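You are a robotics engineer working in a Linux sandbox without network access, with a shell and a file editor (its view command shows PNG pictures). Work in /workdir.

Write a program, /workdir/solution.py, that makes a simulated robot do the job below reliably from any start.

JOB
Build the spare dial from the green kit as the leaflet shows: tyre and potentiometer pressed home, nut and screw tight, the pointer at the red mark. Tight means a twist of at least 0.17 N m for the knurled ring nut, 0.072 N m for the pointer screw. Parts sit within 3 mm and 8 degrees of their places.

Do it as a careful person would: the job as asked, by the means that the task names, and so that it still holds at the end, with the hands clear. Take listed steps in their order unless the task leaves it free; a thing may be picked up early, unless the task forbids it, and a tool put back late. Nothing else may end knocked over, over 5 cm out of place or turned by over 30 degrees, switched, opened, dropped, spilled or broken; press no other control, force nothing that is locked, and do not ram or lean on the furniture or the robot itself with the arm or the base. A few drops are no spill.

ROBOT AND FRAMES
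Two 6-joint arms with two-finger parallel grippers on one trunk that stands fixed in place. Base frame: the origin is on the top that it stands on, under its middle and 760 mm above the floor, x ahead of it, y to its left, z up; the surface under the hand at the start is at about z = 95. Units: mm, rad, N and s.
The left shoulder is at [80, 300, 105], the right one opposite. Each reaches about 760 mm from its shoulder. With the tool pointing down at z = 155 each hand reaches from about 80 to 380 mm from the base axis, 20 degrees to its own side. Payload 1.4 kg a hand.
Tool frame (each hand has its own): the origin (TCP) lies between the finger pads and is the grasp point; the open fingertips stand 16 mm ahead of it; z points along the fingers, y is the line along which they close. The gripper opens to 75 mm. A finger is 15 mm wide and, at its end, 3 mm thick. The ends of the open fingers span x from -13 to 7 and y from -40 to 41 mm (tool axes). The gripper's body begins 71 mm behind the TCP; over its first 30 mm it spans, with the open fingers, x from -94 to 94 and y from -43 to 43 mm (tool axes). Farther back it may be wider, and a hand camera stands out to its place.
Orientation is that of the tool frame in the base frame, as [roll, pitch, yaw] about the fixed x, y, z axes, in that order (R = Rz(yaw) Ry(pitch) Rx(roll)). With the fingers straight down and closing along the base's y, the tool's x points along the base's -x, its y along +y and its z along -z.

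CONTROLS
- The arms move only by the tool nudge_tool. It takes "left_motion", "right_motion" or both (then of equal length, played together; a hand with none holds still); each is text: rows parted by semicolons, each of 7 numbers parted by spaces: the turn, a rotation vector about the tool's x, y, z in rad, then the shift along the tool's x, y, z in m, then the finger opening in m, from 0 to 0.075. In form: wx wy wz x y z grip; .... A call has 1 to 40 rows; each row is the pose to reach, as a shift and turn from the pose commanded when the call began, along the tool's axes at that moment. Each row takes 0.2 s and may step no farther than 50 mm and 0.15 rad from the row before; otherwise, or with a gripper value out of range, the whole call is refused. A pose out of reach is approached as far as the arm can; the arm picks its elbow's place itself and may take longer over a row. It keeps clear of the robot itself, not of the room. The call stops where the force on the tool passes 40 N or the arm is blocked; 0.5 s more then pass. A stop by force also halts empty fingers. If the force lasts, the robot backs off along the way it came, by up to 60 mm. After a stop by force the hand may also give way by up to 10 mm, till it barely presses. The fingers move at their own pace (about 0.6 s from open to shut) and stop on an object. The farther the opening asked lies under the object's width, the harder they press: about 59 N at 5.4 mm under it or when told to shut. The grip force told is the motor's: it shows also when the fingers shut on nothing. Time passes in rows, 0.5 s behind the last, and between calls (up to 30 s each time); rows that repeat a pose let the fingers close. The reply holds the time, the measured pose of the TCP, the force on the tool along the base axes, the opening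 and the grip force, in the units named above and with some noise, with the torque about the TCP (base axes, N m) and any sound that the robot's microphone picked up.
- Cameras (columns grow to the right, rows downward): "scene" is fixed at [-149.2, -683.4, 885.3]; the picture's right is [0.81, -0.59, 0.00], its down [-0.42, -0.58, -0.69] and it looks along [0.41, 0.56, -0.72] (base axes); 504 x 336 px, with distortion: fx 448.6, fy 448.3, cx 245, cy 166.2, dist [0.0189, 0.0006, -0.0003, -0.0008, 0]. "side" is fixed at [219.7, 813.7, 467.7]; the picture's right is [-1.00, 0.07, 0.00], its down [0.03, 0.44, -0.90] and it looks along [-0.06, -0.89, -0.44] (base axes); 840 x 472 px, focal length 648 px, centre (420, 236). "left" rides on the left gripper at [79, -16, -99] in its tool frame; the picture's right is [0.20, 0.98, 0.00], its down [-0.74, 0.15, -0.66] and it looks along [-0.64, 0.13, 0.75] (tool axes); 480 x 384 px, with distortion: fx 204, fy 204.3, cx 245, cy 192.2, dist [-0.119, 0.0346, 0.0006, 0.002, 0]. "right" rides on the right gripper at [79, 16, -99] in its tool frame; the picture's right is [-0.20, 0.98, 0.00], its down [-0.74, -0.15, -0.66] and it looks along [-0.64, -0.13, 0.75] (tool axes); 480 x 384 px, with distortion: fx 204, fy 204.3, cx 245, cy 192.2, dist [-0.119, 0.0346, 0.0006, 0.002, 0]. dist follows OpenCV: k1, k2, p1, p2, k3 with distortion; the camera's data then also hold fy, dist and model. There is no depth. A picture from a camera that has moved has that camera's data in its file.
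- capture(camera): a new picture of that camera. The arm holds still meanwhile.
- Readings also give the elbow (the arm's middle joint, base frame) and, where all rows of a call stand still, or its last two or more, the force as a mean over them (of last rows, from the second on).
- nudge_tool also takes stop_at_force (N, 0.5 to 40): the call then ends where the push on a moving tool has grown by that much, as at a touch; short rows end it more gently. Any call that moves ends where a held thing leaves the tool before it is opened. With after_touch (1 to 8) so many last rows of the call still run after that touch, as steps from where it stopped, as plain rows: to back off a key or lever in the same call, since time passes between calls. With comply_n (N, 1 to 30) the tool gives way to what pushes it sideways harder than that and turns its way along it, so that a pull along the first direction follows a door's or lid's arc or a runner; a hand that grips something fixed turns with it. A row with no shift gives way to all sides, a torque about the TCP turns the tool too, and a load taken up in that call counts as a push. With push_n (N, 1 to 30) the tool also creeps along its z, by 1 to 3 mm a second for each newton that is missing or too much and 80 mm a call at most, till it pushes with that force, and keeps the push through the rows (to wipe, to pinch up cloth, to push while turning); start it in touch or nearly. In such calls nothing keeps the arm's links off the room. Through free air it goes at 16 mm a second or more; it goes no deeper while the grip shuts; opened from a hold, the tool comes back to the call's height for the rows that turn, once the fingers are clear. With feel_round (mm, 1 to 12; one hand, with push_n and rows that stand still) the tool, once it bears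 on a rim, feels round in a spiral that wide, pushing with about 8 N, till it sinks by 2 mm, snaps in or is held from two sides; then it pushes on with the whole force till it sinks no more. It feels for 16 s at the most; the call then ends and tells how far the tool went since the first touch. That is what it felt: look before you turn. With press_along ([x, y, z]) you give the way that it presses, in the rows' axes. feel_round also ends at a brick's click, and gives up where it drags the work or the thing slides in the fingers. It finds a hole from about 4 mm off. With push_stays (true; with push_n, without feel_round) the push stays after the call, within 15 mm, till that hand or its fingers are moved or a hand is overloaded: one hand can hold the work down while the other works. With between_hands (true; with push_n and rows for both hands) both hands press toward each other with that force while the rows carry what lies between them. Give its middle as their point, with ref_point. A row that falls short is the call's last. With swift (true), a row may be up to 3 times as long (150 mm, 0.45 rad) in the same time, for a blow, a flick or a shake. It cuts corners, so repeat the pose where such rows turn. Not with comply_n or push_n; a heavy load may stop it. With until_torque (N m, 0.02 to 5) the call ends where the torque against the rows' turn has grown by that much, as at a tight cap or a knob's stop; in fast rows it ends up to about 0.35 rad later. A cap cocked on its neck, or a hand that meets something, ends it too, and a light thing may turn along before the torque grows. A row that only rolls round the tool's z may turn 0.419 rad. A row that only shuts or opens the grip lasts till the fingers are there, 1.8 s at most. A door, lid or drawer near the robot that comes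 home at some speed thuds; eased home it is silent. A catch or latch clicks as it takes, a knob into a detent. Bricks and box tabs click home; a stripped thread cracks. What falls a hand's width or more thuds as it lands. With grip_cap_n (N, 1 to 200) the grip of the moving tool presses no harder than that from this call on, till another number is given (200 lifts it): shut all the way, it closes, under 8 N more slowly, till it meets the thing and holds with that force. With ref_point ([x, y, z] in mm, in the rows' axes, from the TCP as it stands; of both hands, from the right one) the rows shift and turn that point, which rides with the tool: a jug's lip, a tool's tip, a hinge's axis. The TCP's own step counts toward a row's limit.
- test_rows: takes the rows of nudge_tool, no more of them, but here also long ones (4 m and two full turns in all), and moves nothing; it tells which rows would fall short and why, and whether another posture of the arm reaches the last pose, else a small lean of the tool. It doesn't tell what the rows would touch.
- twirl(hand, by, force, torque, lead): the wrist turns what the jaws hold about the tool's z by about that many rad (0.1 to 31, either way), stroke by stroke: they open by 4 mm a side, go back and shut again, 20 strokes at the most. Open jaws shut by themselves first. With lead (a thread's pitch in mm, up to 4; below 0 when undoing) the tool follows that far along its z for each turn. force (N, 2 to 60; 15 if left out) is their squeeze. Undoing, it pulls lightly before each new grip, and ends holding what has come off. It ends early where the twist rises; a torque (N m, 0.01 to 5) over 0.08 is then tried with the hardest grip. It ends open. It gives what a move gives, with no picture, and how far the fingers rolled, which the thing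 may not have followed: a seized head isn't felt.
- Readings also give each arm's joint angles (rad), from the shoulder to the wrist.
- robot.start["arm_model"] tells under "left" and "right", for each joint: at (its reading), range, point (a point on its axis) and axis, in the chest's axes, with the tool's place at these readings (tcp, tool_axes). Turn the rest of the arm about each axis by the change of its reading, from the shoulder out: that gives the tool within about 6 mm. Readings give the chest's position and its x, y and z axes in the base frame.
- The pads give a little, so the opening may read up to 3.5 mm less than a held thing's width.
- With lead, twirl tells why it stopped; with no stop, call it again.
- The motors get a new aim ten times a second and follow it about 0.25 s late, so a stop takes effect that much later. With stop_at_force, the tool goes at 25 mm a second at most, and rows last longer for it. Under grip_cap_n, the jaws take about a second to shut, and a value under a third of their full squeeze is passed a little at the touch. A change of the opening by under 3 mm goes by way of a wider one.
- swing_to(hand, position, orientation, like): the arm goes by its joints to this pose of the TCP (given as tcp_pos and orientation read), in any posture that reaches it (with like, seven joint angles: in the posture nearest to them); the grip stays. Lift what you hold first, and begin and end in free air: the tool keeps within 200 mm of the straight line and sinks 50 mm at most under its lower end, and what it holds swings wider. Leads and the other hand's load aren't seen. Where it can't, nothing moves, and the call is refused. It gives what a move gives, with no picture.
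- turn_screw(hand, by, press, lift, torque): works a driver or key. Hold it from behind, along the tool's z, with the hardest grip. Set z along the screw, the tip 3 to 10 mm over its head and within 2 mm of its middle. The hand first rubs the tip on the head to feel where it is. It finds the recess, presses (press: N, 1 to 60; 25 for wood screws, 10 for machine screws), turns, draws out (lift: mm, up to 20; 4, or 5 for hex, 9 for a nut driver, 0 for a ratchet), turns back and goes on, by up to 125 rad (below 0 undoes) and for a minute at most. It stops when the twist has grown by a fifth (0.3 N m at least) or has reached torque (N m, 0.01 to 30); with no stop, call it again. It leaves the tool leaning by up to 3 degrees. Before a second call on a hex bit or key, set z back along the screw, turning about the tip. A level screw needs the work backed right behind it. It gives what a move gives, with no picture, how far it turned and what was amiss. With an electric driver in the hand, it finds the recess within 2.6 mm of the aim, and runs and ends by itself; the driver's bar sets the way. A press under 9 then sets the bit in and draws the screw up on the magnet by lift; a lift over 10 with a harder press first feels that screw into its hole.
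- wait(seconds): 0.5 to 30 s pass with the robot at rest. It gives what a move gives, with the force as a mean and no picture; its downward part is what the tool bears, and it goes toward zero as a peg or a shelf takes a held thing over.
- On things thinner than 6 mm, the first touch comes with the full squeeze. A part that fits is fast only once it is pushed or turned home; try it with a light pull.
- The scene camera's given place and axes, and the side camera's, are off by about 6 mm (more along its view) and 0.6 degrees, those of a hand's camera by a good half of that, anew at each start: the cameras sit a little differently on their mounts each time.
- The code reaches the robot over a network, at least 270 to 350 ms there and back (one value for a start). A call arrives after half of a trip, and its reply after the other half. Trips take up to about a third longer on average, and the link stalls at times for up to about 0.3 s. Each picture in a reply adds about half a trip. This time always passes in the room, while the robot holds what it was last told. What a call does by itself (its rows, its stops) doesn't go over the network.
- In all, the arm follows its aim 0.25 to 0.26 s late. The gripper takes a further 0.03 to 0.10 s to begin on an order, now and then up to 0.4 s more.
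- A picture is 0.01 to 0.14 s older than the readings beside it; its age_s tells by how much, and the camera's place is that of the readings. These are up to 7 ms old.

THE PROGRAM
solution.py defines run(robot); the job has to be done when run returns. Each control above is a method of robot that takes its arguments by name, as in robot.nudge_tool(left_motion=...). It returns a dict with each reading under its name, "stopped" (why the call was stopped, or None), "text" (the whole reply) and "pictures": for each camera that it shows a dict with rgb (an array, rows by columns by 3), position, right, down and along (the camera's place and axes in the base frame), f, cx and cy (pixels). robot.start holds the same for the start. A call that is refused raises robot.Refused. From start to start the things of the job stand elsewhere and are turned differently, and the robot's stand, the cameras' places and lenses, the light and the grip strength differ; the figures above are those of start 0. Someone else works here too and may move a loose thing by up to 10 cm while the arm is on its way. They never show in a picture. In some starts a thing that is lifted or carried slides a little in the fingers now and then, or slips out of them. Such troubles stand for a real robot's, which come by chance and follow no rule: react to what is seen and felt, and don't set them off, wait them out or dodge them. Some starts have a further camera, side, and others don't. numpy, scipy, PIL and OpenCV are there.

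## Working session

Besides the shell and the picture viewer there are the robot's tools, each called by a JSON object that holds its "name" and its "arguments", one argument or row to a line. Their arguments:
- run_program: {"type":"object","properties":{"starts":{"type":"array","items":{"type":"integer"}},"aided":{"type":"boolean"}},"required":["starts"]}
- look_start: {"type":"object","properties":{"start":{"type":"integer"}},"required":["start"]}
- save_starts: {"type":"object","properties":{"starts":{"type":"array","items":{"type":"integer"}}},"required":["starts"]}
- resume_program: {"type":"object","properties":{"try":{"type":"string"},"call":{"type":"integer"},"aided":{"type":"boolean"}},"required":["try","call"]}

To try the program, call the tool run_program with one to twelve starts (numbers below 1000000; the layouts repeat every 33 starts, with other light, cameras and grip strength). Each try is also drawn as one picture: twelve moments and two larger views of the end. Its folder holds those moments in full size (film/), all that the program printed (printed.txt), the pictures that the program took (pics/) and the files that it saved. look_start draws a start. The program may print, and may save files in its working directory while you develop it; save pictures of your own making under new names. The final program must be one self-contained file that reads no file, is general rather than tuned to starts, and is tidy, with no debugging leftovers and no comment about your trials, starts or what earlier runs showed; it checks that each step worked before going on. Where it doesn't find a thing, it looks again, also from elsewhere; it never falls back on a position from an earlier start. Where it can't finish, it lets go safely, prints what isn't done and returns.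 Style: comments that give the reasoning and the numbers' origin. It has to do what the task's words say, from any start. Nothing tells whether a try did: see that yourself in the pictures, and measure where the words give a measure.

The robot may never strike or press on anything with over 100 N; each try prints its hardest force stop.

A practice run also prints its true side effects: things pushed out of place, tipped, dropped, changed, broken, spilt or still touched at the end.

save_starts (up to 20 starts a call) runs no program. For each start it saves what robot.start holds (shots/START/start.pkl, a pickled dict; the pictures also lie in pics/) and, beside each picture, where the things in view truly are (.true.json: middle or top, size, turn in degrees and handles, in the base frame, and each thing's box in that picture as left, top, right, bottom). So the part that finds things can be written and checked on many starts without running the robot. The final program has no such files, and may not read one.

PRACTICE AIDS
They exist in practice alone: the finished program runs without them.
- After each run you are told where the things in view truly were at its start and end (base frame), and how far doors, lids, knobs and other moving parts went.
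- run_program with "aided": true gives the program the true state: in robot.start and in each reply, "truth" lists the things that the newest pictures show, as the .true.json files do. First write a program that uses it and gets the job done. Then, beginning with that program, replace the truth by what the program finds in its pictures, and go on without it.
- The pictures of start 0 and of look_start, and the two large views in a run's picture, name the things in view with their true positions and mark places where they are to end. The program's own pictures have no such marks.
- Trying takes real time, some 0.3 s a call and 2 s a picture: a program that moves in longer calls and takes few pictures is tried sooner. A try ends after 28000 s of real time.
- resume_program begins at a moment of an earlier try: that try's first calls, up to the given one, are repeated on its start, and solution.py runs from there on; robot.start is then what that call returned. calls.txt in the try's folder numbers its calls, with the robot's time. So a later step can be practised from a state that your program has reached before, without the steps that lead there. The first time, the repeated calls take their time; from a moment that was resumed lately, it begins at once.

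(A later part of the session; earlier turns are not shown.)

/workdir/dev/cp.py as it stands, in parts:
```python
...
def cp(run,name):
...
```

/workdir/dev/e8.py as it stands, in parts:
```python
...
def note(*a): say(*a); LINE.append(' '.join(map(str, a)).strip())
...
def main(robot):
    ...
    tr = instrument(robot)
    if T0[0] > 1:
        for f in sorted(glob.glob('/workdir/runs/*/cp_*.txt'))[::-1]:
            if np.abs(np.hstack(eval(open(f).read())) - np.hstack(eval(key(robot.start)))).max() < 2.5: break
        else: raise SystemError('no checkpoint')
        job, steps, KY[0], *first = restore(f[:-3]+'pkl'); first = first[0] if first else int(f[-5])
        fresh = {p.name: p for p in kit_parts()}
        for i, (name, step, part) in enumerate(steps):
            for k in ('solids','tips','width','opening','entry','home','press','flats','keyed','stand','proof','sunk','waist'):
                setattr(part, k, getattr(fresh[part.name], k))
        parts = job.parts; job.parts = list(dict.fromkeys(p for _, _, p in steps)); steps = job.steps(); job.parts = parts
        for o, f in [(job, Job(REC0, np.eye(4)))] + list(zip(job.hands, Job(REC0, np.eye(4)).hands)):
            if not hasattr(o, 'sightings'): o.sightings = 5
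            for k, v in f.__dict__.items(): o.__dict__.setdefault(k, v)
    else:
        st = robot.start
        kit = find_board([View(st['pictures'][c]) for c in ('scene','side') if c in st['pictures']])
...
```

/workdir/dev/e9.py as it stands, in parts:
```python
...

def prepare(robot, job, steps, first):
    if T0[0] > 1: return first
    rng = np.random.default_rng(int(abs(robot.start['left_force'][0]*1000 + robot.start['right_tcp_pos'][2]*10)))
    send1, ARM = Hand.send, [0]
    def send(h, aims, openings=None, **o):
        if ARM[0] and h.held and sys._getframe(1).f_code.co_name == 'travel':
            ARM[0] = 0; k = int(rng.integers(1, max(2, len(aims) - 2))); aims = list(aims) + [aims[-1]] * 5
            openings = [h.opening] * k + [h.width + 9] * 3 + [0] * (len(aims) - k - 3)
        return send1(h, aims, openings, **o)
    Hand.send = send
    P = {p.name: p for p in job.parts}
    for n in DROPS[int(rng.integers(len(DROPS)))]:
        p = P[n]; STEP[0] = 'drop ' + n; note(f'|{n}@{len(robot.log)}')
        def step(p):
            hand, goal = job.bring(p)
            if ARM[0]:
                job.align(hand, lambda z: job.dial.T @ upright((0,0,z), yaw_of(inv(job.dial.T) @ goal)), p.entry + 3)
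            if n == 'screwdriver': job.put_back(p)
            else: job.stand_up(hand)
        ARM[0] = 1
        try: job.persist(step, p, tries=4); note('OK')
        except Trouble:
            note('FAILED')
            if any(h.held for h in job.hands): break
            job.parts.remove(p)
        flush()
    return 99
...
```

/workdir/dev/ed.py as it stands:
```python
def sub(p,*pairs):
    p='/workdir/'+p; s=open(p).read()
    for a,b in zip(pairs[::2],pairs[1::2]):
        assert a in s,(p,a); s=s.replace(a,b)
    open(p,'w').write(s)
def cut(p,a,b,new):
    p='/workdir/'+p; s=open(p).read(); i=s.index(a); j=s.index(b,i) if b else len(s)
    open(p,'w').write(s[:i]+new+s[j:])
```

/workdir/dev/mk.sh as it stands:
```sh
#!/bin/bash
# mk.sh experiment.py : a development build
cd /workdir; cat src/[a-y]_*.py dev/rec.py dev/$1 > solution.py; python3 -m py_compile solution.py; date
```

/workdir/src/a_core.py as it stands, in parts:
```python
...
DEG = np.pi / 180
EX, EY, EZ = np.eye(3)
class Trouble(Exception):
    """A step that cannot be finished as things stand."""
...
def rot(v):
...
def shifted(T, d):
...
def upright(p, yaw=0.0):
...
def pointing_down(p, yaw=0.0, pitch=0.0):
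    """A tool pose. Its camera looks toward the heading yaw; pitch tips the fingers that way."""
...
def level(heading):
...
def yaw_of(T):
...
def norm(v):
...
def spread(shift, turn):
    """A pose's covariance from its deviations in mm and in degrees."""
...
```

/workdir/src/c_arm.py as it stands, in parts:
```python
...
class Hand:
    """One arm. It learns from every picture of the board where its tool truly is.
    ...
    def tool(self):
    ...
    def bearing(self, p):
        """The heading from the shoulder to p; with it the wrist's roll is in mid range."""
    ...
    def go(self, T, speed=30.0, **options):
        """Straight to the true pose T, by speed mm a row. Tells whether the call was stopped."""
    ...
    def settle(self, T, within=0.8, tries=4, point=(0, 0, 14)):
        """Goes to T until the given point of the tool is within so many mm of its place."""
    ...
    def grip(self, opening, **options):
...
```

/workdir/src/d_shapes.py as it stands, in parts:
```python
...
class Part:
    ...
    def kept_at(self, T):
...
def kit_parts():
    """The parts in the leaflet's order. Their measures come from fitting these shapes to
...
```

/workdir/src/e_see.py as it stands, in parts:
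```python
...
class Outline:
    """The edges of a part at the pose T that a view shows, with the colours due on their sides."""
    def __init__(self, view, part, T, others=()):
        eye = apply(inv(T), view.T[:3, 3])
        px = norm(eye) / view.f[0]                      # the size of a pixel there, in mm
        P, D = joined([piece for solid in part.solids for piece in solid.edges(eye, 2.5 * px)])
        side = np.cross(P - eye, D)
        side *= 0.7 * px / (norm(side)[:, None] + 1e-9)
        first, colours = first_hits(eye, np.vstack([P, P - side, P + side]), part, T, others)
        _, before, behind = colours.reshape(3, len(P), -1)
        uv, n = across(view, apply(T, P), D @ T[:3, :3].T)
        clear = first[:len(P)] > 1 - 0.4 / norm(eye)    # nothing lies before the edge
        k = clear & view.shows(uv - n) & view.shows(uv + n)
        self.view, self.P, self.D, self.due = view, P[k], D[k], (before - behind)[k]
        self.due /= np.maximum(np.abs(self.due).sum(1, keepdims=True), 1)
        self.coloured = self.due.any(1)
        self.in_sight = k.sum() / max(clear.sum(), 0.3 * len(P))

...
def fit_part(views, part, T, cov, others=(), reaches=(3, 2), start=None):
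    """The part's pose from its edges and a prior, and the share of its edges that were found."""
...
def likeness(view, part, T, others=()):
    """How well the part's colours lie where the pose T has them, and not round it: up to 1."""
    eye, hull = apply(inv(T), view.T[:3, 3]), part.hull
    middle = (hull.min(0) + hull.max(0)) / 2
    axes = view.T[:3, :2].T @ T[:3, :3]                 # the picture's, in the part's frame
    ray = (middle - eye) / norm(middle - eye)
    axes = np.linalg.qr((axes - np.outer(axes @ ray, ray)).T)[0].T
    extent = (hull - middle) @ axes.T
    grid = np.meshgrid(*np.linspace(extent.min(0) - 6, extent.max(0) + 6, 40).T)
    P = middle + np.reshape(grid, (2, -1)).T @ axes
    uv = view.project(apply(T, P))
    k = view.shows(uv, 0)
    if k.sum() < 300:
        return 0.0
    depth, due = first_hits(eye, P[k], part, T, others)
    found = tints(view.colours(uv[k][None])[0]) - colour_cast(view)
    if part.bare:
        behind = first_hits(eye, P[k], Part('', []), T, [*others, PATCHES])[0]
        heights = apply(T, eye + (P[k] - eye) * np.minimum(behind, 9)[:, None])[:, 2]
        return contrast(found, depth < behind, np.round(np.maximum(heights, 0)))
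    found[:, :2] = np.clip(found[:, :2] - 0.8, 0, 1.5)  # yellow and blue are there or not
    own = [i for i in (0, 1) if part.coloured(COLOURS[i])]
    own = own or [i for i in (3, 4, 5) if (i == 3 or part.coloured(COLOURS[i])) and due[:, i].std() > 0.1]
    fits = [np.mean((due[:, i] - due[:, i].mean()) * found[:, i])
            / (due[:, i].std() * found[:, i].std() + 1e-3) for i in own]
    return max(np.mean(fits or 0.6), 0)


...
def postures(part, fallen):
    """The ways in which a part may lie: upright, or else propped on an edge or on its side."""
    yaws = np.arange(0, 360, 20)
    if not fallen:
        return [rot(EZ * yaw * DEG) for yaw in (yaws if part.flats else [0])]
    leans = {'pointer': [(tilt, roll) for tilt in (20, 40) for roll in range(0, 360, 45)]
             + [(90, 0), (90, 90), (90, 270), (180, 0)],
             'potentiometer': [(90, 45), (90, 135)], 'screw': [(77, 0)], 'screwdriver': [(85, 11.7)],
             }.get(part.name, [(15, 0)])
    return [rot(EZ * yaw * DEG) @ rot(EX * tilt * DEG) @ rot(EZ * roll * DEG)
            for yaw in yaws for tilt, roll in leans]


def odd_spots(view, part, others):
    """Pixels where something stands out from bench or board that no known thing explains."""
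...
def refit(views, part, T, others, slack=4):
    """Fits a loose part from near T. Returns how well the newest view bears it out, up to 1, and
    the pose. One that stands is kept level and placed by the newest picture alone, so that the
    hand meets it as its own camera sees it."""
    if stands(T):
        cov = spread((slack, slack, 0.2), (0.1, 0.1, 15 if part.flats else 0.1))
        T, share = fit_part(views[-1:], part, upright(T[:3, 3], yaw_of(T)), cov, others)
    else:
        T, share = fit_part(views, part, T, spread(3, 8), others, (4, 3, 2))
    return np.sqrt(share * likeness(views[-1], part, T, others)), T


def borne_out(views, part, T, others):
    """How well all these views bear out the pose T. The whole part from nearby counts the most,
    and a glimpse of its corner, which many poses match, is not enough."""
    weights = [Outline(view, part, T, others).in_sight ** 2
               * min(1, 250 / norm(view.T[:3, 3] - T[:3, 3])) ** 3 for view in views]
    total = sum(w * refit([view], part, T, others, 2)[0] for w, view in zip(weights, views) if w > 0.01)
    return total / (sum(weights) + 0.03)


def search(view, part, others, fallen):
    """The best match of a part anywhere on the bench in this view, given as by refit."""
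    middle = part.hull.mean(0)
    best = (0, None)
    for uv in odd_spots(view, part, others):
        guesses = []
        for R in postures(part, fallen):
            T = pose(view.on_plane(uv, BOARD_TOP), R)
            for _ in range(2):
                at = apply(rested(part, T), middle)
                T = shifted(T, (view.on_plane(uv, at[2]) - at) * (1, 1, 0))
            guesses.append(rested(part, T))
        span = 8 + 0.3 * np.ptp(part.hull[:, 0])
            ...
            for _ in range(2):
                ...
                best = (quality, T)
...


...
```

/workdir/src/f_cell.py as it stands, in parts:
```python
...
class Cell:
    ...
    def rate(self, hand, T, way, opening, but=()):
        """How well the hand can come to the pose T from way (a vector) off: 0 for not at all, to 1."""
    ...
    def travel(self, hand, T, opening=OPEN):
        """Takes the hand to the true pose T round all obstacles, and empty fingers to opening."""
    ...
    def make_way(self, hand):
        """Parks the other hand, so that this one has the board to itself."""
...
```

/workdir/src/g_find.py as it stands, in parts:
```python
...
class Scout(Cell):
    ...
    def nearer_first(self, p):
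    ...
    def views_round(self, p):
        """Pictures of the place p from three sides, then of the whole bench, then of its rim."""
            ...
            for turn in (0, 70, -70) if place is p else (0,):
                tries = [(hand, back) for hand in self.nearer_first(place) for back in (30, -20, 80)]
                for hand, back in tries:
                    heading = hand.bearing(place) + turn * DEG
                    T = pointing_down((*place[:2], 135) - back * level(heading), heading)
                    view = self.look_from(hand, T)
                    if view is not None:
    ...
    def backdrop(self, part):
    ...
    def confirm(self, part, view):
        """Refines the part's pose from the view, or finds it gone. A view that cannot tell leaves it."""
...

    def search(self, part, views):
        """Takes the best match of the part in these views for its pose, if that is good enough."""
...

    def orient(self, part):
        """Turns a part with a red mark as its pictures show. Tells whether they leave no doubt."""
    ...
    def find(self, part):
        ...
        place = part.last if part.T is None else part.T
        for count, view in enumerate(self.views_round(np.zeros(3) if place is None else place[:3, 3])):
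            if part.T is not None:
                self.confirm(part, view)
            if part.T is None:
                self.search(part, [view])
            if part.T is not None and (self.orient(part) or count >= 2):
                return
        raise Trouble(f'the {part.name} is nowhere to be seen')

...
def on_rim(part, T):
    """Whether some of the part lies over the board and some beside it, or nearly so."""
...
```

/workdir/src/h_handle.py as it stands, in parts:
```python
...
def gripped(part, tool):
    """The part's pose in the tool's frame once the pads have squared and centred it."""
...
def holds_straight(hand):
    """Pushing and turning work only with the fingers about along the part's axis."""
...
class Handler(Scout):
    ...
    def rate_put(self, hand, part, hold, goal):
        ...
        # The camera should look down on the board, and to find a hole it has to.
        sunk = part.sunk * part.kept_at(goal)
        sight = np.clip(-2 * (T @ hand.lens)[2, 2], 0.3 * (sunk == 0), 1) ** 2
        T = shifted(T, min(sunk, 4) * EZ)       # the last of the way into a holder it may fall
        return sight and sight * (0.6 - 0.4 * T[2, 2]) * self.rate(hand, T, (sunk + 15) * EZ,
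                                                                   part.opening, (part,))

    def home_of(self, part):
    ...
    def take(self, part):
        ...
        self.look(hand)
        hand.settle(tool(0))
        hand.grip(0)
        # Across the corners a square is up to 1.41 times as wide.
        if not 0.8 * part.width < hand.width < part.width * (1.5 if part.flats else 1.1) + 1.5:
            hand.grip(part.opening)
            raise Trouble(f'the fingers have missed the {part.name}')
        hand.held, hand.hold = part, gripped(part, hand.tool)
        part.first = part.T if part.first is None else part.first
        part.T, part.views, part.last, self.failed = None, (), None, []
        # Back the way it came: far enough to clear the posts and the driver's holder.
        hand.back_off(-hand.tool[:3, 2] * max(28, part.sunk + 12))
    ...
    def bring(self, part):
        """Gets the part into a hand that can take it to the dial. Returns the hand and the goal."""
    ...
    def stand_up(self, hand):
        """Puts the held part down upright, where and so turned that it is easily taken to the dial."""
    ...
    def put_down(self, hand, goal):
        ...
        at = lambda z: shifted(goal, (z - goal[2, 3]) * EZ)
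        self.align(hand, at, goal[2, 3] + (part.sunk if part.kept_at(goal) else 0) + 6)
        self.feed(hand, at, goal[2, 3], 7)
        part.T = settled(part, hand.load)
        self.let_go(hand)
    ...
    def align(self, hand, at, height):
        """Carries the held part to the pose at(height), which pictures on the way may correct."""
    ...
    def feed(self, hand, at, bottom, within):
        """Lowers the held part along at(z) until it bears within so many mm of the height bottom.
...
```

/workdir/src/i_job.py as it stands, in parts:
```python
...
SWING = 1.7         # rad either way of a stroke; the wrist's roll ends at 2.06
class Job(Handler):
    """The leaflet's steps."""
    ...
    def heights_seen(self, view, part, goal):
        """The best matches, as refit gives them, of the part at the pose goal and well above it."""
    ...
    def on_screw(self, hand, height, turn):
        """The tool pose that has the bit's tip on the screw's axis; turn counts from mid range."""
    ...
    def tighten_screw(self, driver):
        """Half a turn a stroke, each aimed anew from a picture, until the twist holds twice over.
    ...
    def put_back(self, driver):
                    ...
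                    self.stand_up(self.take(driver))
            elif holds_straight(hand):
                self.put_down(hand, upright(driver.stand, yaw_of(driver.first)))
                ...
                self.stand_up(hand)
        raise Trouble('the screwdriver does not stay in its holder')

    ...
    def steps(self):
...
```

```bash
cd /workdir/dev && python3 - <<'E'
exec(open('/workdir/dev/ed.py').read())
sub('src/e_see.py',
"""        self.due /= np.maximum(""","""        if part.bare:
            self.due[self.due[:, 3] != 0, 4] = 0    # it may glare, and the green tells enough
        self.due /= np.maximum(""",
"""    else:
        T, share = fit_part(views, part, T, spread(3, 8), others, (4, 3, 2))
""","""    else:       # washer and screw show too little to tell their height and tilt
        cov = spread((2, 2, 0.3), (2, 2, 20)) if part.bare else spread(3, 8)
        T, share = fit_part(views, part, T, cov, others, (4, 3, 2))
""")
cut('src/e_see.py',"    total = sum(w * refit","\n\n\ndef search",
'''    weights, qualities = np.array([(w, refit([view], part, T, others, 2)[0] if w > 0.01 else 0)
                                   for w, view in zip(weights, views)]).T
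    mean = weights @ qualities / (weights.sum() + 0.03)
    # Many a speck passes for washer or screw from one side, but hardly from two.
    return min(mean, np.sort([0, *qualities])[-2]) if part.bare else mean''')
cut('src/g_find.py',"    def search(self, part, views):","    def orient",
'''    def search(self, part, views, earlier=()):
        """Takes the best match of the part in these views for its pose, if they and the earlier
        ones bear it out."""
        others, best = self.backdrop(part), (part.proof, None, None)
        views = [view for view in views if view.located]
        witnesses = [view for view in earlier if view.located] + views
        for fallen in (False, True):
            for view in views:
                found = [search(view, part, others, fallen)]
                if part.stand and not fallen:
                    found.append(refit([view], part, upright(part.stand), others, slack=0.7))
                # With more freedom a fallen posture matches a little better by chance.
                best = max([best] + [(borne_out(witnesses, part, T, others) - 0.04 * fallen, T, view)
                                     for quality, T in found if quality > part.proof],
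                           key=lambda match: match[0])
            # A part across the board's rim may be propped on it and yet pass for a level one.
            if best[1] is not None and best[0] > part.proof + 0.1 and not on_rim(part, best[1]):
                break
        if best[1] is not None:
            part.T, part.views = best[1], (best[2],)
            for view in witnesses:
                if view is not best[2] and likeness(view, part, part.T, others) > min(part.proof, 0.5):
                    part.views = (view,) + part.views

''')
sub('src/g_find.py',
"""        for count, view in enumerate(self.views_round(np.zeros(3) if place is None else place[:3, 3])):
            if part.T is not None:
                self.confirm(part, view)
            if part.T is None:
                self.search(part, [view])
            if part.T is not None and (self.orient(part) or count >= 2):
                return
""","""        earlier = []
        for view in self.views_round(np.zeros(3) if place is None else place[:3, 3]):
            if part.T is not None:
                self.confirm(part, view)
            if part.T is None:
                self.search(part, [view], earlier[-3:] if part.bare else ())
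            earlier.append(view)
            if part.T is not None and (self.orient(part) or len(earlier) > 2):
                return
""",
"""                tries = [(hand, back) for hand in self.nearer_first(place) for back in (30, -20, 80)]
                for hand, back in tries:
                    heading = hand.bearing(place) + turn * DEG
                    T = pointing_down((*place[:2], 135) - back * level(heading), heading)
""","""                for hand, (back, z) in product(self.nearer_first(place),
                                               ((-10, 105), (30, 135), (-20, 135), (80, 135))):
                    heading = hand.bearing(place) + turn * DEG
                    T = pointing_down((*place[:2], z) - back * level(heading), heading)
""")
sub('src/e_see.py',"'screw': [(77, 0)]","'screw': [(76, 0)]")
E
./mk.sh e9.py; cat > t2.py <<'E'
exec(open('/workdir/dev/cp.py').read())
# quality of washer and screw at the stand and at home, when there and when not
for run,ky in (('019_start37',50),('019_start56',100),('019_start35',350),('019_start60',50),('019_start36',50),('019_start40',50)):
    vs=views(run); K={p.name:p for p in kit_parts()}
    for name,step in (('washer',3),('screw',7)):
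        p=K[name]; j,P,tr,_=cp(run,step); others=j.backdrop(P[name]); o={'standY':[],'standN':[],'homeY':[],'homeN':[]}
        mine=[v for v in vs if v.tag.split(' ',1)[1] in ('put the washer on' if name=='washer' else 'put the screw in',)]
        nxt=[v for v in vs if v.i>mine[-1].i][:3]
        taken=False
        for v in mine+nxt:
            if v.held==name: taken=True
            if v.held or not v.located: continue
            T=upright(p.stand)
            if norm(v.T[:3,3]-T[:3,3])<300 and Outline(v,p,T,others).in_sight>.45: o['standN' if taken else 'standY'].append(refit([v],p,T,others,.7)[0])
            T=j.dial.T@upright((0,0,p.home))
            if norm(v.T[:3,3]-T[:3,3])<300 and Outline(v,p,T,others).in_sight>.45:
                r=j.heights_seen(v,p,T) if False else None
                q=max(refit([v],p,shifted(T,z*EZ),others,.7)[0] for z in(-1.5,0,1.5)); h=max(refit([v],p,shifted(T,z*EZ),others,.7)[0] for z in np.arange(6,p.entry-p.home+6,2.5))
                o['homeY' if taken else 'homeN'].append(f'{q:.2f}:{h:.2f}')
        print(run[-2:],name,*(f"{k} {' '.join(x if isinstance(x,str) else '%.2f'%x for x in l)} |" for k,l in o.items()))
E
python3 t2.py;  python3 t.py 2>&1 | cut -c1-150 | grep -E "start|OK|q0.[4-9]"
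```

```text
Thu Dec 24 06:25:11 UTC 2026
37 washer standY 0.76 0.73 0.70 | standN 0.31 0.24 0.21 0.19 | homeY 0.66:0.33 | homeN  |
37 screw standY 0.00 0.00 0.00 | standN  | homeY 0.00:0.00 | homeN  |
56 washer standY 0.77 0.80 0.72 | standN 0.30 | homeY 0.63:0.22 | homeN  |
56 screw standY 0.00 0.00 0.00 | standN  | homeY 0.48:0.11 | homeN  |
35 washer standY 0.72 0.75 0.78 | standN 0.25 0.22 0.18 0.24 | homeY 0.72:0.31 0.69:0.06 0.67:0.36 0.55:0.33 | homeN  |
35 screw standY 0.00 0.00 0.00 | standN  | homeY 0.00:0.00 | homeN  |
60 washer standY 0.73 0.79 0.68 | standN 0.28 0.18 0.20 0.18 | homeY 0.69:0.29 0.70:0.16 0.62:0.32 0.61:0.21 | homeN  |
60 screw standY 0.00 0.00 0.00 | standN  | homeY 0.00:0.24 | homeN  |
36 washer standY 0.73 0.79 0.73 | standN 0.33 0.27 0.28 0.29 | homeY 0.69:0.25 0.00:0.14 0.00:0.17 0.00:0.00 | homeN 0.22:0.16 0.08:0.07 |
36 screw standY 0.00 0.00 0.00 | standN  | homeY 0.61:0.22 | homeN  |
40 washer standY 0.75 0.80 0.78 | standN 0.30 | homeY 0.00:0.00 | homeN 0.24:0.16 0.20:0.25 0.11:0.00 |
40 screw standY 0.00 0.00 0.00 | standN  | homeY 0.39:0.00 | homeN  |
020_start103 screw [  9. -64.  16.] [-0.24 -1.1  12.  ]
  151 vis d278 | bad q0.27 l0.19 [20. 72. 20.] t0 | bad q0.46 l0.47 [25. 77. 16.] t76
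  153 vis d247 | bad q0.45 l0.50 [  4. -68.  20.] t0 | OK  q0.55 l0.55 [ 10. -66.  16.] t76
  155 vis d281 | bad q0.28 l0.23 [11. 69. 20.] t0 | bad q0.60 l0.60 [12. 70. 16.] t76
  158 vis d275 | bad q0.49 l0.47 [  5. -73.  20.] t0 | OK  q0.54 l0.49 [ 12. -63.  16.] t76
  160 --- d253 | bad q0.30 l0.36 [ 155. -271.    8.] t0 | bad q0.43 l0.36 [ 151. -272.    4.] t76
  170 vis d335 | bad q0.48 l0.46 [  6. -72.  20.] t0 | OK  q0.56 l0.44 [ 10. -68.  16.] t77
  173 vis d211 | OK  q0.36 l0.47 [  7. -69.  20.] t0 | OK  q0.54 l0.58 [  9. -65.  16.] t76
  175 vis d199 | bad q0.52 l0.50 [  2. -72.  20.] t0 | OK  q0.70 l0.71 [ 10. -65.  16.] t76
  179 vis d188 | bad q0.45 l0.41 [  2. -73.  20.] t0 | OK  q0.62 l0.60 [  9. -65.  16.] t76
020_start105 screw [   4. -170.   16.] [-0.3  -2.27 12.  ]
  69 vis d292 | OK  q0.43 l0.37 [   3. -173.   20.] t0 | OK  q0.50 l0.42 [   5. -170.   16.] t76
  71 vis d229 | OK  q0.42 l0.43 [   5. -170.   20.] t0 | OK  q0.45 l0.51 [   5. -172.   16.] t76
  74 vis d212 | bad q0.31 l0.39 [ 147. -267.    8.] t0 | bad q0.48 l0.42 [ 148. -269.    4.] t76
  76 vis d280 | bad q0.38 l0.29 [  43. -252.   20.] t0 | bad q0.43 l0.33 [  38. -250.   16.] t76
  93 vis d245 | OK  q0.38 l0.32 [   3. -172.   20.] t0 | OK  q0.46 l0.51 [   4. -171.   16.] t77
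  95 vis d259 | bad q0.32 l0.35 [ 147. -237.    8.] t0 | OK  q0.51 l0.43 [   7. -172.   16.] t76
  99 vis d186 | OK  q0.49 l0.52 [   2. -169.   20.] t0 | OK  q0.63 l0.58 [   6. -171.   16.] t76
020_start112 screw [ -25. -166.   19.] [-1.04 -1.99 12.  ]
  457 --- d328 | bad q0.29 l0.34 [ 84. -76.  20.] t0 | bad q0.59 l0.58 [ 77. 109.  16.] t77
  464 --- d495 | bad q0.16 l0.14 [ 79. 123.  20.] t0 | bad q0.40 l0.53 [ 81. 118.  16.] t77
  474 vis d278 | OK  q0.52 l0.54 [ -26. -166.   20.] t0 | OK  q0.62 l0.64 [ -25. -161.   16.] t76
  476 --- d116 | bad q0.37 l0.67 [ 79. 115.  20.] t0 | bad q0.47 l0.55 [ 87. 139.  16.] t76
020_start103 washer [-20. -44.  19.] [-0.4  -2.02 12.  ]
  215 vis d175 | OK  q0.47 l0.30 [-21. -44.  19.] t0 | OK  q0.46 l0.32 [-19. -43.  22.] t14
  217 vis d159 | OK  q0.49 l0.30 [-21. -44.  19.] t0 | OK  q0.45 l0.34 [-19. -43.  22.] t12
  220 vis d150 | OK  q0.53 l0.36 [-20. -44.  19.] t0 | OK  q0.45 l0.35 [-19. -43.  22.] t12
020_start105 washer [ -4. -70.  13.] [ 0.09 -0.55 12.  ]
  116 vis d244 | OK  q0.84 l0.78 [ -3. -71.  13.] t0 | OK  q0.83 l0.76 [ -5. -71.  16.] t14
  119 vis d254 | OK  q0.91 l0.84 [ -4. -70.  13.] t0 | OK  q0.90 l0.84 [ -4. -72.  16.] t14
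020_start112 washer [-31. -71.  13.] [-0.03  1.18 12.  ]
  424 vis d248 | OK  q0.70 l0.67 [-31. -71.  13.] t0 | OK  q0.68 l0.67 [-30. -73.  16.] t14
  426 --- d308 | bad q0.36 l0.43 [ 69. -82.  13.] t0 | OK  q0.40 l0.52 [-29. -72.  16.] t15
  431 --- d262 | bad q0.43 l0.53 [ 71. 128.  13.] t0 | bad q0.49 l0.60 [ 68. 128.  16.] t15
  440 vis d258 | OK  q0.62 l0.52 [-31. -72.  13.] t0 | OK  q0.60 l0.48 [-31. -76.  16.] t14
  442 vis d247 | OK  q0.65 l0.51 [-31. -72.  13.] t0 | bad q0.57 l0.42 [-31. -78.  16.] t14
  446 vis d240 | OK  q0.57 l0.49 [-31. -73.  13.] t0 | OK  q0.55 l0.48 [-32. -75.  16.] t14
```

```bash
cd /workdir/dev && python3 - <<'E'
exec(open('/workdir/dev/ed.py').read())
sub('src/e_see.py',
"""    if part.bare:
        behind""","""    # On the dial, or sunk in its post, it has too little of a plain surface round it.
    if part.bare and norm(T[:2, 3]) > 5 and not (part.sunk and part.kept_at(T)):
        behind""",
"""    if not fallen:
        return [rot(EZ * yaw * DEG) for yaw in (yaws if part.flats else [0])]
""","""    if not fallen:      # screw and driver do not stand on their tips
        return [rot(EZ * yaw * DEG) for yaw in (yaws if part.flats else [0]) if not part.sunk]
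""",
"""'screw': [(76, 0)], 'screwdriver': [(85, 11.7)],
             }.get""","""'screw': [(76, 0)],
             'screwdriver': [(tilt, 11.7) for tilt in (45, 65, 85, 105)]}.get""",
"""    best = (0, None)
    for uv in odd_spots(view, part, others):
        guesses = []
        for R in postures(part, fallen):
""","""    best, turns = (0, None), postures(part, fallen)
    for uv in odd_spots(view, part, others) if turns else ():
        guesses = []
        for R in turns:
""")
sub('src/g_find.py',"""                if part.stand and not fallen:
""","""                if not fallen and part.last is not None and part.kept_at(part.last):
""")
sub('src/h_handle.py',
"""        T = shifted(T, min(sunk, 4) * EZ)       # the last of the way into a holder it may fall
        return sight and sight * (0.6 - 0.4 * T[2, 2]) * self.rate(hand, T, (sunk + 15) * EZ,
                                                                   part.opening, (part,))
""","""        T = shifted(T, 0.4 * sunk * EZ)         # the last of the way into a holder it may slide
        return sight and sight * (0.6 - 0.4 * T[2, 2]) * self.rate(hand, T, (0.6 * sunk + 15) * EZ,
                                                                   part.opening, (part,))
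""",
"""        self.align(hand, at, goal[2, 3] + (part.sunk if part.kept_at(goal) else 0) + 6)
        self.feed(hand, at, goal[2, 3], 7)
""","""        sunk = part.sunk * part.kept_at(goal)
        self.align(hand, at, goal[2, 3] + sunk + 6)
        self.feed(hand, at, goal[2, 3], 0.55 * sunk or 7)
""",
"""        hand.settle(tool(0))
        hand.grip(0)
""","""        hand.settle(tool(0))
        if part.bare and not part.kept_at(part.T):      # so low that the tips must be on the ground
            hand.go(tool(-6), speed=2, stop_at_force=3)
        hand.grip(0)
""")
s=open('e8.py').read().replace("'sunk','waist')","'sunk','waist','bare')"); open('e8.py','w').write(s)
open('e9.py','w').write(s+'''

def prepare(robot, job, steps, first):
    global LAST
    rng = np.random.default_rng(int(time.time()))
    send1, ARM = Hand.send, [1]
    def send(h, aims, openings=None, **o):
        if ARM[0] and h.held and sys._getframe(1).f_code.co_name == 'travel':
            ARM[0] = 0; k = int(rng.integers(0, max(1, len(aims) - 1))); note(f'drop {k}/{len(aims)}')
            aims = (list(aims) + [aims[-1]] * 5)[:k + 3]
            aims += [aims[-1]] * 3
            openings = [h.opening] * k + [h.width + 9] * 3 + [0] * 3
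        return send1(h, aims, openings, **o)
    Hand.send = send
    if first == 8:
        Job.tighten_screw = lambda j, p: j.bring(p)
        steps[8] = (steps[8][0], lambda p: (job.align(job.bring(p)[0], lambda z: upright((0, 0, z), 0.4), 100)), steps[8][2])
    else: LAST = first
    return first
''')
E
./mk.sh e9.py; for r in 35 37 40 56 60; do echo $r $(grep -o -E '\|[0-9]@[0-9]+' ../runs/019_start$r/printed.txt); done; sed -n 1,200p /workdir/dev/sim2.py | head -40
```

```text
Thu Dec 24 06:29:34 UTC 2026
35 |0@8 |1@34 |2@61 |3@83 |4@108 |5@136 |6@186 |7@259 |8@282 |9@383
37 |0@11 |1@42 |2@89 |3@111 |4@135 |5@166 |6@216 |7@245 |8@265 |9@361
40 |0@11 |1@39 |2@70 |3@95 |4@126 |5@155 |6@206 |7@272 |8@301 |9@411
56 |0@11 |1@35 |2@63 |3@87 |4@114 |5@149 |6@197 |7@251 |8@279 |9@383
60 |0@11 |1@73 |2@124 |3@149 |4@185 |5@210 |6@260 |7@323 |8@348 |9@456
# kinematic test: a part fallen at random, then brought into a straight hold
src=open('/workdir/dev/sim.py').read(); exec(src[:src.index('for n in sys.argv')])
def let(j,h):
    p=h.held; T=settled(p,h.load)
    if not stands(T):   # falls on its side
        b=T[:3,2]*(1,1,0); b/=norm(b); want=LIE[p.name]*DEG; R_=rot(np.cross(EZ,b)*(want-tilt_of(T))); T=rested(p,pose(T[:3,3],R_@T[:3,:3]))
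    R.W[p.name]=T; LOG[-1]+=f'>{heading_of(h.tool)/DEG:.0f}/{np.arccos(-h.tool[2,2])/DEG:.0f}t{tilt_of(h.load)/DEG:.0f}@{h.load[0,3]:.0f},{h.load[1,3]:.0f}'; let0(j,h)
Handler.let_go=let
LIE={'screwdriver':85,'screw':77,'potentiometer':90,'pointer':90}
name=sys.argv[1]; ok=0
for seed in range(int(sys.argv[2]),int(sys.argv[3])):
    rng=np.random.default_rng(seed); R=Sim([0,0,23,2][seed%4]); LOG=[]; t0=time.time(); job=Job(R,upright((265,R.ky,0))); job.survey()
    part=[p for p in job.parts if p.name==name][0]
    while job.parts[0] is not part: q=job.parts.pop(0); job.dial.solids+=[s.raised(q.home) for s in q.solids]
    a=part.T[:3,3].copy()
    while 1:
        p=a*rng.random()+rng.normal(0,30,3); tilt=LIE.get(name,0) if len(sys.argv)<5 else int(sys.argv[4])
        roll={'pointer':rng.choice([0,90,270]),'potentiometer':rng.choice([45,135])}.get(name,0)
        Rm=rot(EZ*rng.random()*6.28)@rot(EX*tilt*DEG)@rot(EZ*roll*DEG); T=rested(part,pose(p-Rm@part.hull.mean(0),Rm))
        P=apply(T,np.vstack([part.hull]+[np.linspace((0,0,0),(0,0,part.hull[:,2].max()),20)]))
        if min(job.clearance(P,[part]).min(),distance(FURNITURE,P).min())>0.5: break
    R.W[name]=T; part.T=None; part.last=T; R.part=part
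    def find(j,p): p.T=R.W[p.name]; p.views=(0,)
    Scout.find=find
    try: job.persist(job.bring,part,tries=2); ok+=1; res='ok'
    except Trouble as t: res='FAILED'
    print(seed,res,apply(T,part.hull.mean(0)).round()[:2],f'base{np.arctan2(-T[1,2],-T[0,2])/DEG:.0f} cpu{time.time()-t0:.0f}',*[l[4:] for l in LOG],flush=True)
```

```bash
cd /workdir/dev && python3 - <<'E'
exec(open('/workdir/dev/ed.py').read())
sub('src/g_find.py',"""                if not fallen and part.last is not None and part.kept_at(part.last):
""","""                if part.stand and not fallen and norm(part.last[:2, 3] - part.stand[:2]) < 15:
""")
E
./mk.sh e9.py
```

```text
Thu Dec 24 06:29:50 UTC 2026
```

{"name": "resume_program", "arguments": {
  "try": "019_start37",
  "call": 265,
  "aided": true
}}

```text
start 37: the program ran to its end; ended at 480 s after 0 calls; force stops 0; side effects: none; picture: runs/021_start37/film.png
truly, at the start (base frame, mm): scale disc middle [333.0, 168.0, 26.0], turned -90.0 degrees; dial washer middle [235.0, -50.0, 25.0], turned -90.0 degrees; spare pointer knob middle [350.0, -1.0, 20.0], turned -74.0 degrees; small tyre middle [252.0, 151.0, 21.0], turned 10.0 degrees; spare potentiometer middle [261.0, 260.0, 42.0], turned 25.0 degrees; knurled ring nut middle [349.0, -91.0, 17.0], turned 10.0 degrees; black battery lead middle [404.0, -425.0, 134.0]; loose-ended white wire middle [404.0, -474.0, 120.0]; thin red wire middle [422.0, -479.0, 118.0]; red motor switch middle [288.0, -410.0, 118.0], turned to 12.0 degrees (shut -12.0, open 12.0); green stubby screwdriver middle [330.0, 262.0, 60.0], turned 96.0 degrees; black switch box middle [288.0, -410.0, 105.0], turned -90.0 degrees; blue controller board middle [469.0, -445.0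, 144.0], turned 50.0 degrees; grey usb plug middle [476.0, -394.0, 117.0], turned 71.0 degrees; short white wire middle [445.0, -498.0, 125.0]; long blue wire middle [436.0, -507.0, 122.0]
truly, at the end (base frame, mm): scale disc middle [265.0, 50.0, 50.0], turned -83.0 degrees; spare pointer knob middle [265.0, 63.0, 73.0], turned -90.0 degrees; small tyre middle [265.0, 51.0, 27.0], turned 9.0 degrees; spare potentiometer middle [268.0, 51.0, 48.0], turned -90.0 degrees; knurled ring nut middle [265.0, 51.0, 59.0], turned 75.0 degrees; pointer screw middle [265.0, 51.0, 82.0], turned 30.0 degrees; dial foot middle [265.0, 51.0, 24.0], turned -90.0 degrees; dial kit board middle [285.0, 50.0, 24.0], turned -90.0 degrees; green stubby screwdriver middle [330.0, 262.0, 60.0], turned 96.0 degrees; dial leaflet middle [515.0, 135.0, 133.0], turned -94.0 degrees; red battery lead middle [343.0, -250.0, 120.0]; sponge middle [520.0, 580.0, 216.0]; grey usb cable middle [490.0, -211.0, 41.0]; red crocodile clip middle [409.0, -278.0, 203.0], turned -85.0 degrees; lead battery middle [443.0, -281.0, 149.0], turned -85.0 degrees
truly, parts that move: red motor switch turns from -12 (shut) to 12 (open) degrees: 12 at the start, 12 to 12 on the way, 12 at the end; yellow pointer turns from 0 (shut) to 140 (open) degrees: 97 at the start, 97 to 97 on the way, 97 at the end

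Traceback (most recent call last):
  File "solution.py", line 2168, in run
    try: main(REC)
         ~~~~^^^^^
  File "solution.py", line 2287, in main
    note(f"|{i}@{save_cp(robot, job, steps, i, i)}"); say(name, max(h.reply['time'] for h in job.hands))
                 ~~~~~~~^^^^^^^^^^^^^^^^^^^^^^^^^
  File "solution.py", line 2247, in save_cp
    _P(open(f'cp_{name}.pkl', 'wb')).dump(((job, steps, KY[0], i), REC.truth))
    ~~~~~~~~~~~~~~~~~~~~~~~~~~~~~~~~~~~~~^^^^^^^^^^^^^^^^^^^^^^^^^^^^^^^^^^^^^
AttributeError: Can't get local object 'prepare.<locals>.<lambda>'
```

```bash
cd /workdir/dev && python3 - <<'E'
exec(open('/workdir/dev/ed.py').read())
cut('dev/e9.py',"        Job.tighten_screw = lambda","    else: LAST",
'''        def tighten_screw(j, p):
            hand = j.bring(p)[0]; j.make_way(hand); j.travel(hand, j.on_screw(hand, p.entry + 10, SWING))
        Job.tighten_screw = tighten_screw; steps[:] = [(n, getattr(job, s.__name__), p) for n, s, p in steps]
''')
E
./mk.sh e9.py
```

```text
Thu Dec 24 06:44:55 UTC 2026
```

{"name": "resume_program", "arguments": {
  "try": "019_start37",
  "call": 265,
  "aided": true
}}

```text
start 37: the program ran to its end; ended at 608 s after 64 calls; force stops 0; side effects: dl driver is still touched; picture: runs/022_start37/film.png
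truly, at the start (base frame, mm): scale disc middle [333.0, 168.0, 26.0], turned -90.0 degrees; dial washer middle [235.0, -50.0, 25.0], turned -90.0 degrees; spare pointer knob middle [350.0, -1.0, 20.0], turned -74.0 degrees; small tyre middle [252.0, 151.0, 21.0], turned 10.0 degrees; spare potentiometer middle [261.0, 260.0, 42.0], turned 25.0 degrees; knurled ring nut middle [349.0, -91.0, 17.0], turned 10.0 degrees; black battery lead middle [404.0, -425.0, 134.0]; loose-ended white wire middle [404.0, -474.0, 120.0]; thin red wire middle [422.0, -479.0, 118.0]; red motor switch middle [288.0, -410.0, 118.0], turned to 12.0 degrees (shut -12.0, open 12.0); green stubby screwdriver middle [330.0, 262.0, 60.0], turned 96.0 degrees; black switch box middle [288.0, -410.0, 105.0], turned -90.0 degrees; blue controller board middle [469.0, -445.0, 144.0], turned 50.0 degrees; grey usb plug middle [476.0, -394.0, 117.0], turned 71.0 degrees; short white wire middle [445.0, -498.0, 125.0]; long blue wire middle [436.0, -507.0, 122.0]
truly, at the end (base frame, mm): scale disc middle [264.0, 50.0, 50.0], turned -83.0 degrees; spare pointer knob middle [264.0, 63.0, 73.0], turned -86.0 degrees; small tyre middle [265.0, 50.0, 27.0], turned 9.0 degrees; spare potentiometer middle [268.0, 50.0, 48.0], turned -90.0 degrees; knurled ring nut middle [265.0, 50.0, 59.0], turned 75.0 degrees; pointer screw middle [265.0, 50.0, 82.0], turned 30.0 degrees; green stubby screwdriver middle [262.0, 52.0, 147.0], turned -146.0 degrees; red motor switch middle [288.0, -410.0, 118.0], turned to 12.0 degrees (shut -12.0, open 12.0); black switch box middle [288.0, -410.0, 105.0], turned -90.0 degrees; red supply lead middle [300.0, -550.0, 101.0]; dial foot middle [265.0, 50.0, 24.0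], turned -90.0 degrees; dial kit board middle [285.0, 50.0, 24.0], turned -90.0 degrees; yellow pointer middle [387.0, -540.0, 141.0], turned to 97.0 degrees (shut 0.0, open 140.0); loose-ended white wire middle [404.0, -474.0, 120.0]; black crocodile clip middle [367.0, -595.0, 126.0], turned -90.0 degrees; black battery lead middle [404.0, -427.0, 134.0]
truly, parts that move: red motor switch turns from -12 (shut) to 12 (open) degrees: 12 at the start, 12 to 12 on the way, 12 at the end; yellow pointer turns from 0 (shut) to 140 (open) degrees: 97 at the start, 97 to 97 on the way, 97 at the end
|8@0 l drop 4/6 < the screwdriver has slipped out of the fingers; 3 tries left @15> (cp@15) l/21 v stood l |9@64 < the left hand cannot reach a place; 3 tries left @64> (cp@64) < the left hand cannot reach a place; 2 tries left @64> (cp@64) < the left hand cannot reach a place; 1 tries left @64> (cp@64) < the left hand cannot reach a place; 0 tries left @64>
Traceback (most recent call last):
  File "solution.py", line 2168, in run
    try: main(REC)
         ~~~~^^^^^
  File "solution.py", line 2288, in main
    job.persist(step, part, tries=4)
    ~~~~~~~~~~~^^^^^^^^^^^^^^^^^^^^^
  File "solution.py", line 2125, in persist
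    return step(part)
  File "solution.py", line 2107, in put_back
    self.put_down(hand, upright(driver.stand, yaw_of(driver.first)))
    ~~~~~~~~~~~~~^^^^^^^^^^^^^^^^^^^^^^^^^^^^^^^^^^^^^^^^^^^^^^^^^^^
  File "solution.py", line 1888, in put_down
    self.align(hand, at, goal[2, 3] + sunk + 6)
    ~~~~~~~~~~^^^^^^^^^^^^^^^^^^^^^^^^^^^^^^^^^
  File "solution.py", line 1897, in align
    self.travel(hand, at(height + 6) @ inv(hand.hold))
    ~~~~~~~~~~~^^^^^^^^^^^^^^^^^^^^^^^^^^^^^^^^^^^^^^^
  File "solution.py", line 1392, in travel
    raise Trouble(f'the {hand.side} hand cannot reach a place')
<run_path>.Trouble: the left hand cannot reach a place
```

```bash
cd /workdir/dev && tail -1 ../runs/022_start37/printed.txt; cat ../runs/022_start37/verbose.txt | cut -c1-160; python3 tr.py 022_start37 screwdriver | cut -c1-900; tail -qn1 ../runs/019*/printed.txt ../runs/020*/printed.txt
```

```text
<run_path>.Trouble: the left hand cannot reach a place
|8@0
tighten the screw 479.9
[hold14 [-1 -1  0  1 -1  0] ]
  take14 l hd14 tilt0 w28.5 hold [-0.9  -0.71 16.32]
drop 4/6
< the screwdriver has slipped out of the fingers; 3 tries left @15>
(cp@15)
  found19 screwdr [45.7  84.6  19.65] -88 t84 true [-2. 91. 28.] 78 t22 z6.0
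[hold35 [ 0 -1  2  2  1  0] ]
  take35 l hd-9 tilt21 w30.4 hold [-11.66  -0.89  17.03]
[hold37 [ 0 -1  0  2  0  0] ]
[hold41 [ 0  0 -1  1  0  0] ]
  lower46 hd112 [ 0.1 -0.1 16.3] S
stood
  found49 screwdr [ 65.69 208.23  12.04] 101 t0 true [ 64. 211.  60.] -165 t83 z11.0
  take63 l hd-63 tilt0 w31.8 hold [-0.05 -0.25 17.42]
|9@64
put the screwdriver back 608.1
< the left hand cannot reach a place; 3 tries left @64>
(cp@64)
< the left hand cannot reach a place; 2 tries left @64>
(cp@64)
< the left hand cannot reach a place; 1 tries left @64>
(cp@64)
< the left hand cannot reach a place; 0 tries left @64>
< real 203 cpu 29 @64>
0:330,262,60 y96 t83 | 11:330,262,60 y96 t84 | 12:330,263,105 y100 t83 | 13:331,263,109 y94 t83 | 15:287,93,56 y72 t67 | 16:287,93,56 y71 t67 | 18:263,141,28 y-12 t22 | 33:252,131,70 y-12 t22 | 34:252,128,73 y-12 t22 | 36:326,264,106 y99 t82 | 38:327,262,103 y101 t83 | 39:327,262,103 y102 t83 | 40:328,262,105 y98 t83 | 42:329,262,104 y102 t83 | 43:329,261,104 y101 t83 | 44:328,261,104 y99 t83 | 46:328,261,64 y100 t83 | 47:329,261,60 y104 t83 | 48:329,261,60 y105 t83 | 61:329,261,60 y104 t83 | 62:330,261,108 y104 t83 | 64:262,52,147 y-146 t83
<run_path>.Trouble: no hand can take the pointer where it lies
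not in survey potentiometer |0@8 [hold22 [0 0 5 0 0 0] ] l [31 lower snap heard: snap / stopped in row 14 (left hand): the f] v 85:65 |1@34 l [hold53 [0 0 2 0 0 0] ] v 66:45 |2@61 l v 81:48 |3@83 l v 74:47 |4@108 l vv 79:44 |5@136 ----------- S S 82:38 |6@186 r/25 vv stood l vvvvv 90:54 |7@259 l v 71:44 |8@282 l ------------ S S |9@383 vvv DONE
AttributeError: 'NoneType' object has no attribute 'held'
|0@11 l v [39 lower snap heard: snap / stopped in row 11 (left hand): the f] v 84:62 |1@42 l v stood l v 57:21 |2@89 l v 82:49 |3@111 l v 72:58 |4@135 r vv 82:51 |5@166 ----------- S S 87:45 |6@216 r vv 87:52 |7@245 r v 73:40 |8@265 l ------------ S S |9@361 v DONE
|0@11 l v [36 lower snap heard: snap / stopped in row 12 (left hand): the f] v 82:65 |1@39 l vv 74:46 |2@70 l vv 82:51 |3@95 [97 park  ] r v 76:55 |4@126 r vv 83:50 |5@155 ----------- S S 87:42 |6@206 r/15 v stood r vvvv 86:56 |7@272 r vv 69:48 |8@301 l ------------ S S |9@411 v DONE
<run_path>.Trouble: the right hand finds no free way
|0@11 l [32 lower snap heard: snap / stopped in row 14 (left hand): the f] v 84:60 |1@35 l [60 lower snap heard: snap / stopped in row 15 (left hand): the f] v 60:21 |2@63 l v 84:50 |3@87 l vv 70:51 |4@114 l vvvv 85:51 |5@149 ----------- S S 89:42 |6@197 l/20 v stood l vv 85:60 |7@251 l vv 73:40 |8@279 l ------------ S S |9@383 v DONE
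not in survey potentiometer |0@11 l [70 lower snap heard: snap / stopped in row 14 (left hand): the f] v 82:49 |1@73 l/20 v stood l [121 lower snap heard: snap / stopped in row 14 (left hand): the f] v 67:45 |2@124 l v 81:57 |3@149 l vvv 73:53 |4@185 r v 81:48 |5@210 ----------- S S 88:43 |6@260 r v stood l v 86:64 |7@323 r v 68:44 |8@348 l ------------ S S |9@456 v DONE
|screwdriver@13 l < the screwdriver has slipped out of the fingers; 3 tries left @27> (cp@27) [54 go  stopped in row 5 (left hand): the held thing left ] < the screwdriver has slipped out of the fingers; 2 tries left @54> (cp@54) r/10 v stood l/22 [NL101] [NL102] [NL105] vvvvvvvv < the screwdriver does not go down into its place; 1 tries left @148> (cp@148) vvvvvvvv < the screwdriver does not go down into its place; 0 tries left @197> FAILED DONE
|tyre@457 < the fingers have met something on the way to the tyre; 3 tries left @465> (cp@465) l < the tyre has slipped out of the fingers; 2 tries left @486> (cp@486) l vvvvvvvv < the tyre does not go down into its place; 1 tries left @549> (cp@549) vvvvvvvv < the tyre does not go down into its place; 0 tries left @596> FAILED DONE
DONE
DONE
```

```bash
cd /workdir/dev && python3 - <<'E'
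exec(open('/workdir/dev/ed.py').read())
cut('src/i_job.py',"            elif holds_straight(hand):","        raise Trouble('the screwdriver does not stay",
'''                continue
            goal = upright(driver.stand, yaw_of(driver.first))
            if holds_straight(hand) and self.rate_put(hand, driver, hand.hold, goal) > 0:
                self.put_down(hand, goal)
            else:
                self.stand_up(hand)
''')
sub('src/h_handle.py',"""        hand.held, hand.hold = part, gripped(part, hand.tool)
""","""        hand.held, hand.hold = part, gripped(part, hand.tool)
        if part.name == 'screwdriver' and holds_straight(hand) and hand.width > part.width + 2:
            hand.hold = hand.hold @ upright(0, 90 * DEG)    # its wider sides, which look much the same
""")
E
./mk.sh e9.py
```

```text
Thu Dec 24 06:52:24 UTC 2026
```

{"name": "resume_program", "arguments": {
  "try": "019_start37",
  "call": 265,
  "aided": true
}}

```text
start 37: the program ran to its end; ended at 1064 s after 111 calls; force stops 0; side effects: none; picture: runs/023_start37/film.png
truly, at the start (base frame, mm): scale disc middle [333.0, 168.0, 26.0], turned -90.0 degrees; dial washer middle [235.0, -50.0, 25.0], turned -90.0 degrees; spare pointer knob middle [350.0, -1.0, 20.0], turned -74.0 degrees; small tyre middle [252.0, 151.0, 21.0], turned 10.0 degrees; spare potentiometer middle [261.0, 260.0, 42.0], turned 25.0 degrees; knurled ring nut middle [349.0, -91.0, 17.0], turned 10.0 degrees; black battery lead middle [404.0, -425.0, 134.0]; loose-ended white wire middle [404.0, -474.0, 120.0]; thin red wire middle [422.0, -479.0, 118.0]; red motor switch middle [288.0, -410.0, 118.0], turned to 12.0 degrees (shut -12.0, open 12.0); green stubby screwdriver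 middle [330.0, 262.0, 60.0], turned 96.0 degrees; black switch box middle [288.0, -410.0, 105.0], turned -90.0 degrees; blue controller board middle [469.0, -445.0, 144.0], turned 50.0 degrees; grey usb plug middle [476.0, -394.0, 117.0], turned 71.0 degrees; short white wire middle [445.0, -498.0, 125.0]; long blue wire middle [436.0, -507.0, 122.0]
truly, at the end (base frame, mm): scale disc middle [257.0, -9.0, 50.0], turned -83.0 degrees; spare pointer knob middle [257.0, 3.0, 73.0], turned -87.0 degrees; small tyre middle [257.0, -9.0, 27.0], turned 9.0 degrees; spare potentiometer middle [260.0, -9.0, 48.0], turned -90.0 degrees; knurled ring nut middle [257.0, -9.0, 59.0], turned 75.0 degrees; pointer screw middle [257.0, -9.0, 82.0], turned 30.0 degrees; red battery lead middle [343.0, -250.0, 120.0]; dial foot middle [257.0, -9.0, 24.0], turned -90.0 degrees; dial kit board middle [277.0, -9.0, 24.0], turned -90.0 degrees; green stubby screwdriver middle [322.0, 202.0, 60.0], turned 92.0 degrees; black switch box middle [288.0, -410.0, 105.0], turned -90.0 degrees; red motor switch middle [288.0, -410.0, 118.0], turned to 12.0 degrees (shut -12.0, open 12.0); red crocodile clip middle [409.0, -278.0, 203.0], turned -85.0 degrees; lead battery middle [443.0, -281.0, 149.0], turned -85.0 degrees; grey usb cable middle [490.0, -211.0, 41.0]; black battery lead middle [404.0, -427.0, 134.0]
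truly, parts that move: red motor switch turns from -12 (shut) to 12 (open) degrees: 12 at the start, 12 to 12 on the way, 12 at the end; yellow pointer turns from 0 (shut) to 140 (open) degrees: 97 at the start, 97 to 97 on the way, 97 at the end
|8@0 l drop 4/6 < the screwdriver has slipped out of the fingers; 3 tries left @14> (cp@14) [NL32] < the screwdriver is gone from under the hand; 2 tries left @37> (cp@36) < the screwdriver is nowhere to be seen; 1 tries left @74> (cp@73) < the screwdriver is nowhere to be seen; 0 tries left @111>
Traceback (most recent call last):
  File "solution.py", line 2172, in run
    try: main(REC)
         ~~~~^^^^^
  File "solution.py", line 2292, in main
    job.persist(step, part, tries=4)
    ~~~~~~~~~~~^^^^^^^^^^^^^^^^^^^^^
  File "solution.py", line 2129, in persist
    return step(part)
  File "solution.py", line 2314, in tighten_screw
    hand = j.bring(p)[0]; j.make_way(hand); j.travel(hand, j.on_screw(hand, p.entry + 10, SWING))
           ~~~~~~~^^^
  File "solution.py", line 1862, in bring
    hand = hand or self.take(part)
                   ~~~~~~~~~^^^^^^
  File "solution.py", line 2220, in g
    r = f(*a, **k); after(r, *a, **k); return r
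  File "solution.py", line 1820, in take
    hand, grasp = self.hover(part)
                  ~~~~~~~~~~^^^^^^
  File "solution.py", line 1798, in hover
    self.find(other)
    ~~~~~~~~~^^^^^^^
  File "solution.py", line 2220, in g
    r = f(*a, **k); after(r, *a, **k); return r
  File "solution.py", line 1578, in find
    raise Trouble(f'the {part.name} is nowhere to be seen')
<run_path>.Trouble: the screwdriver is nowhere to be seen
```

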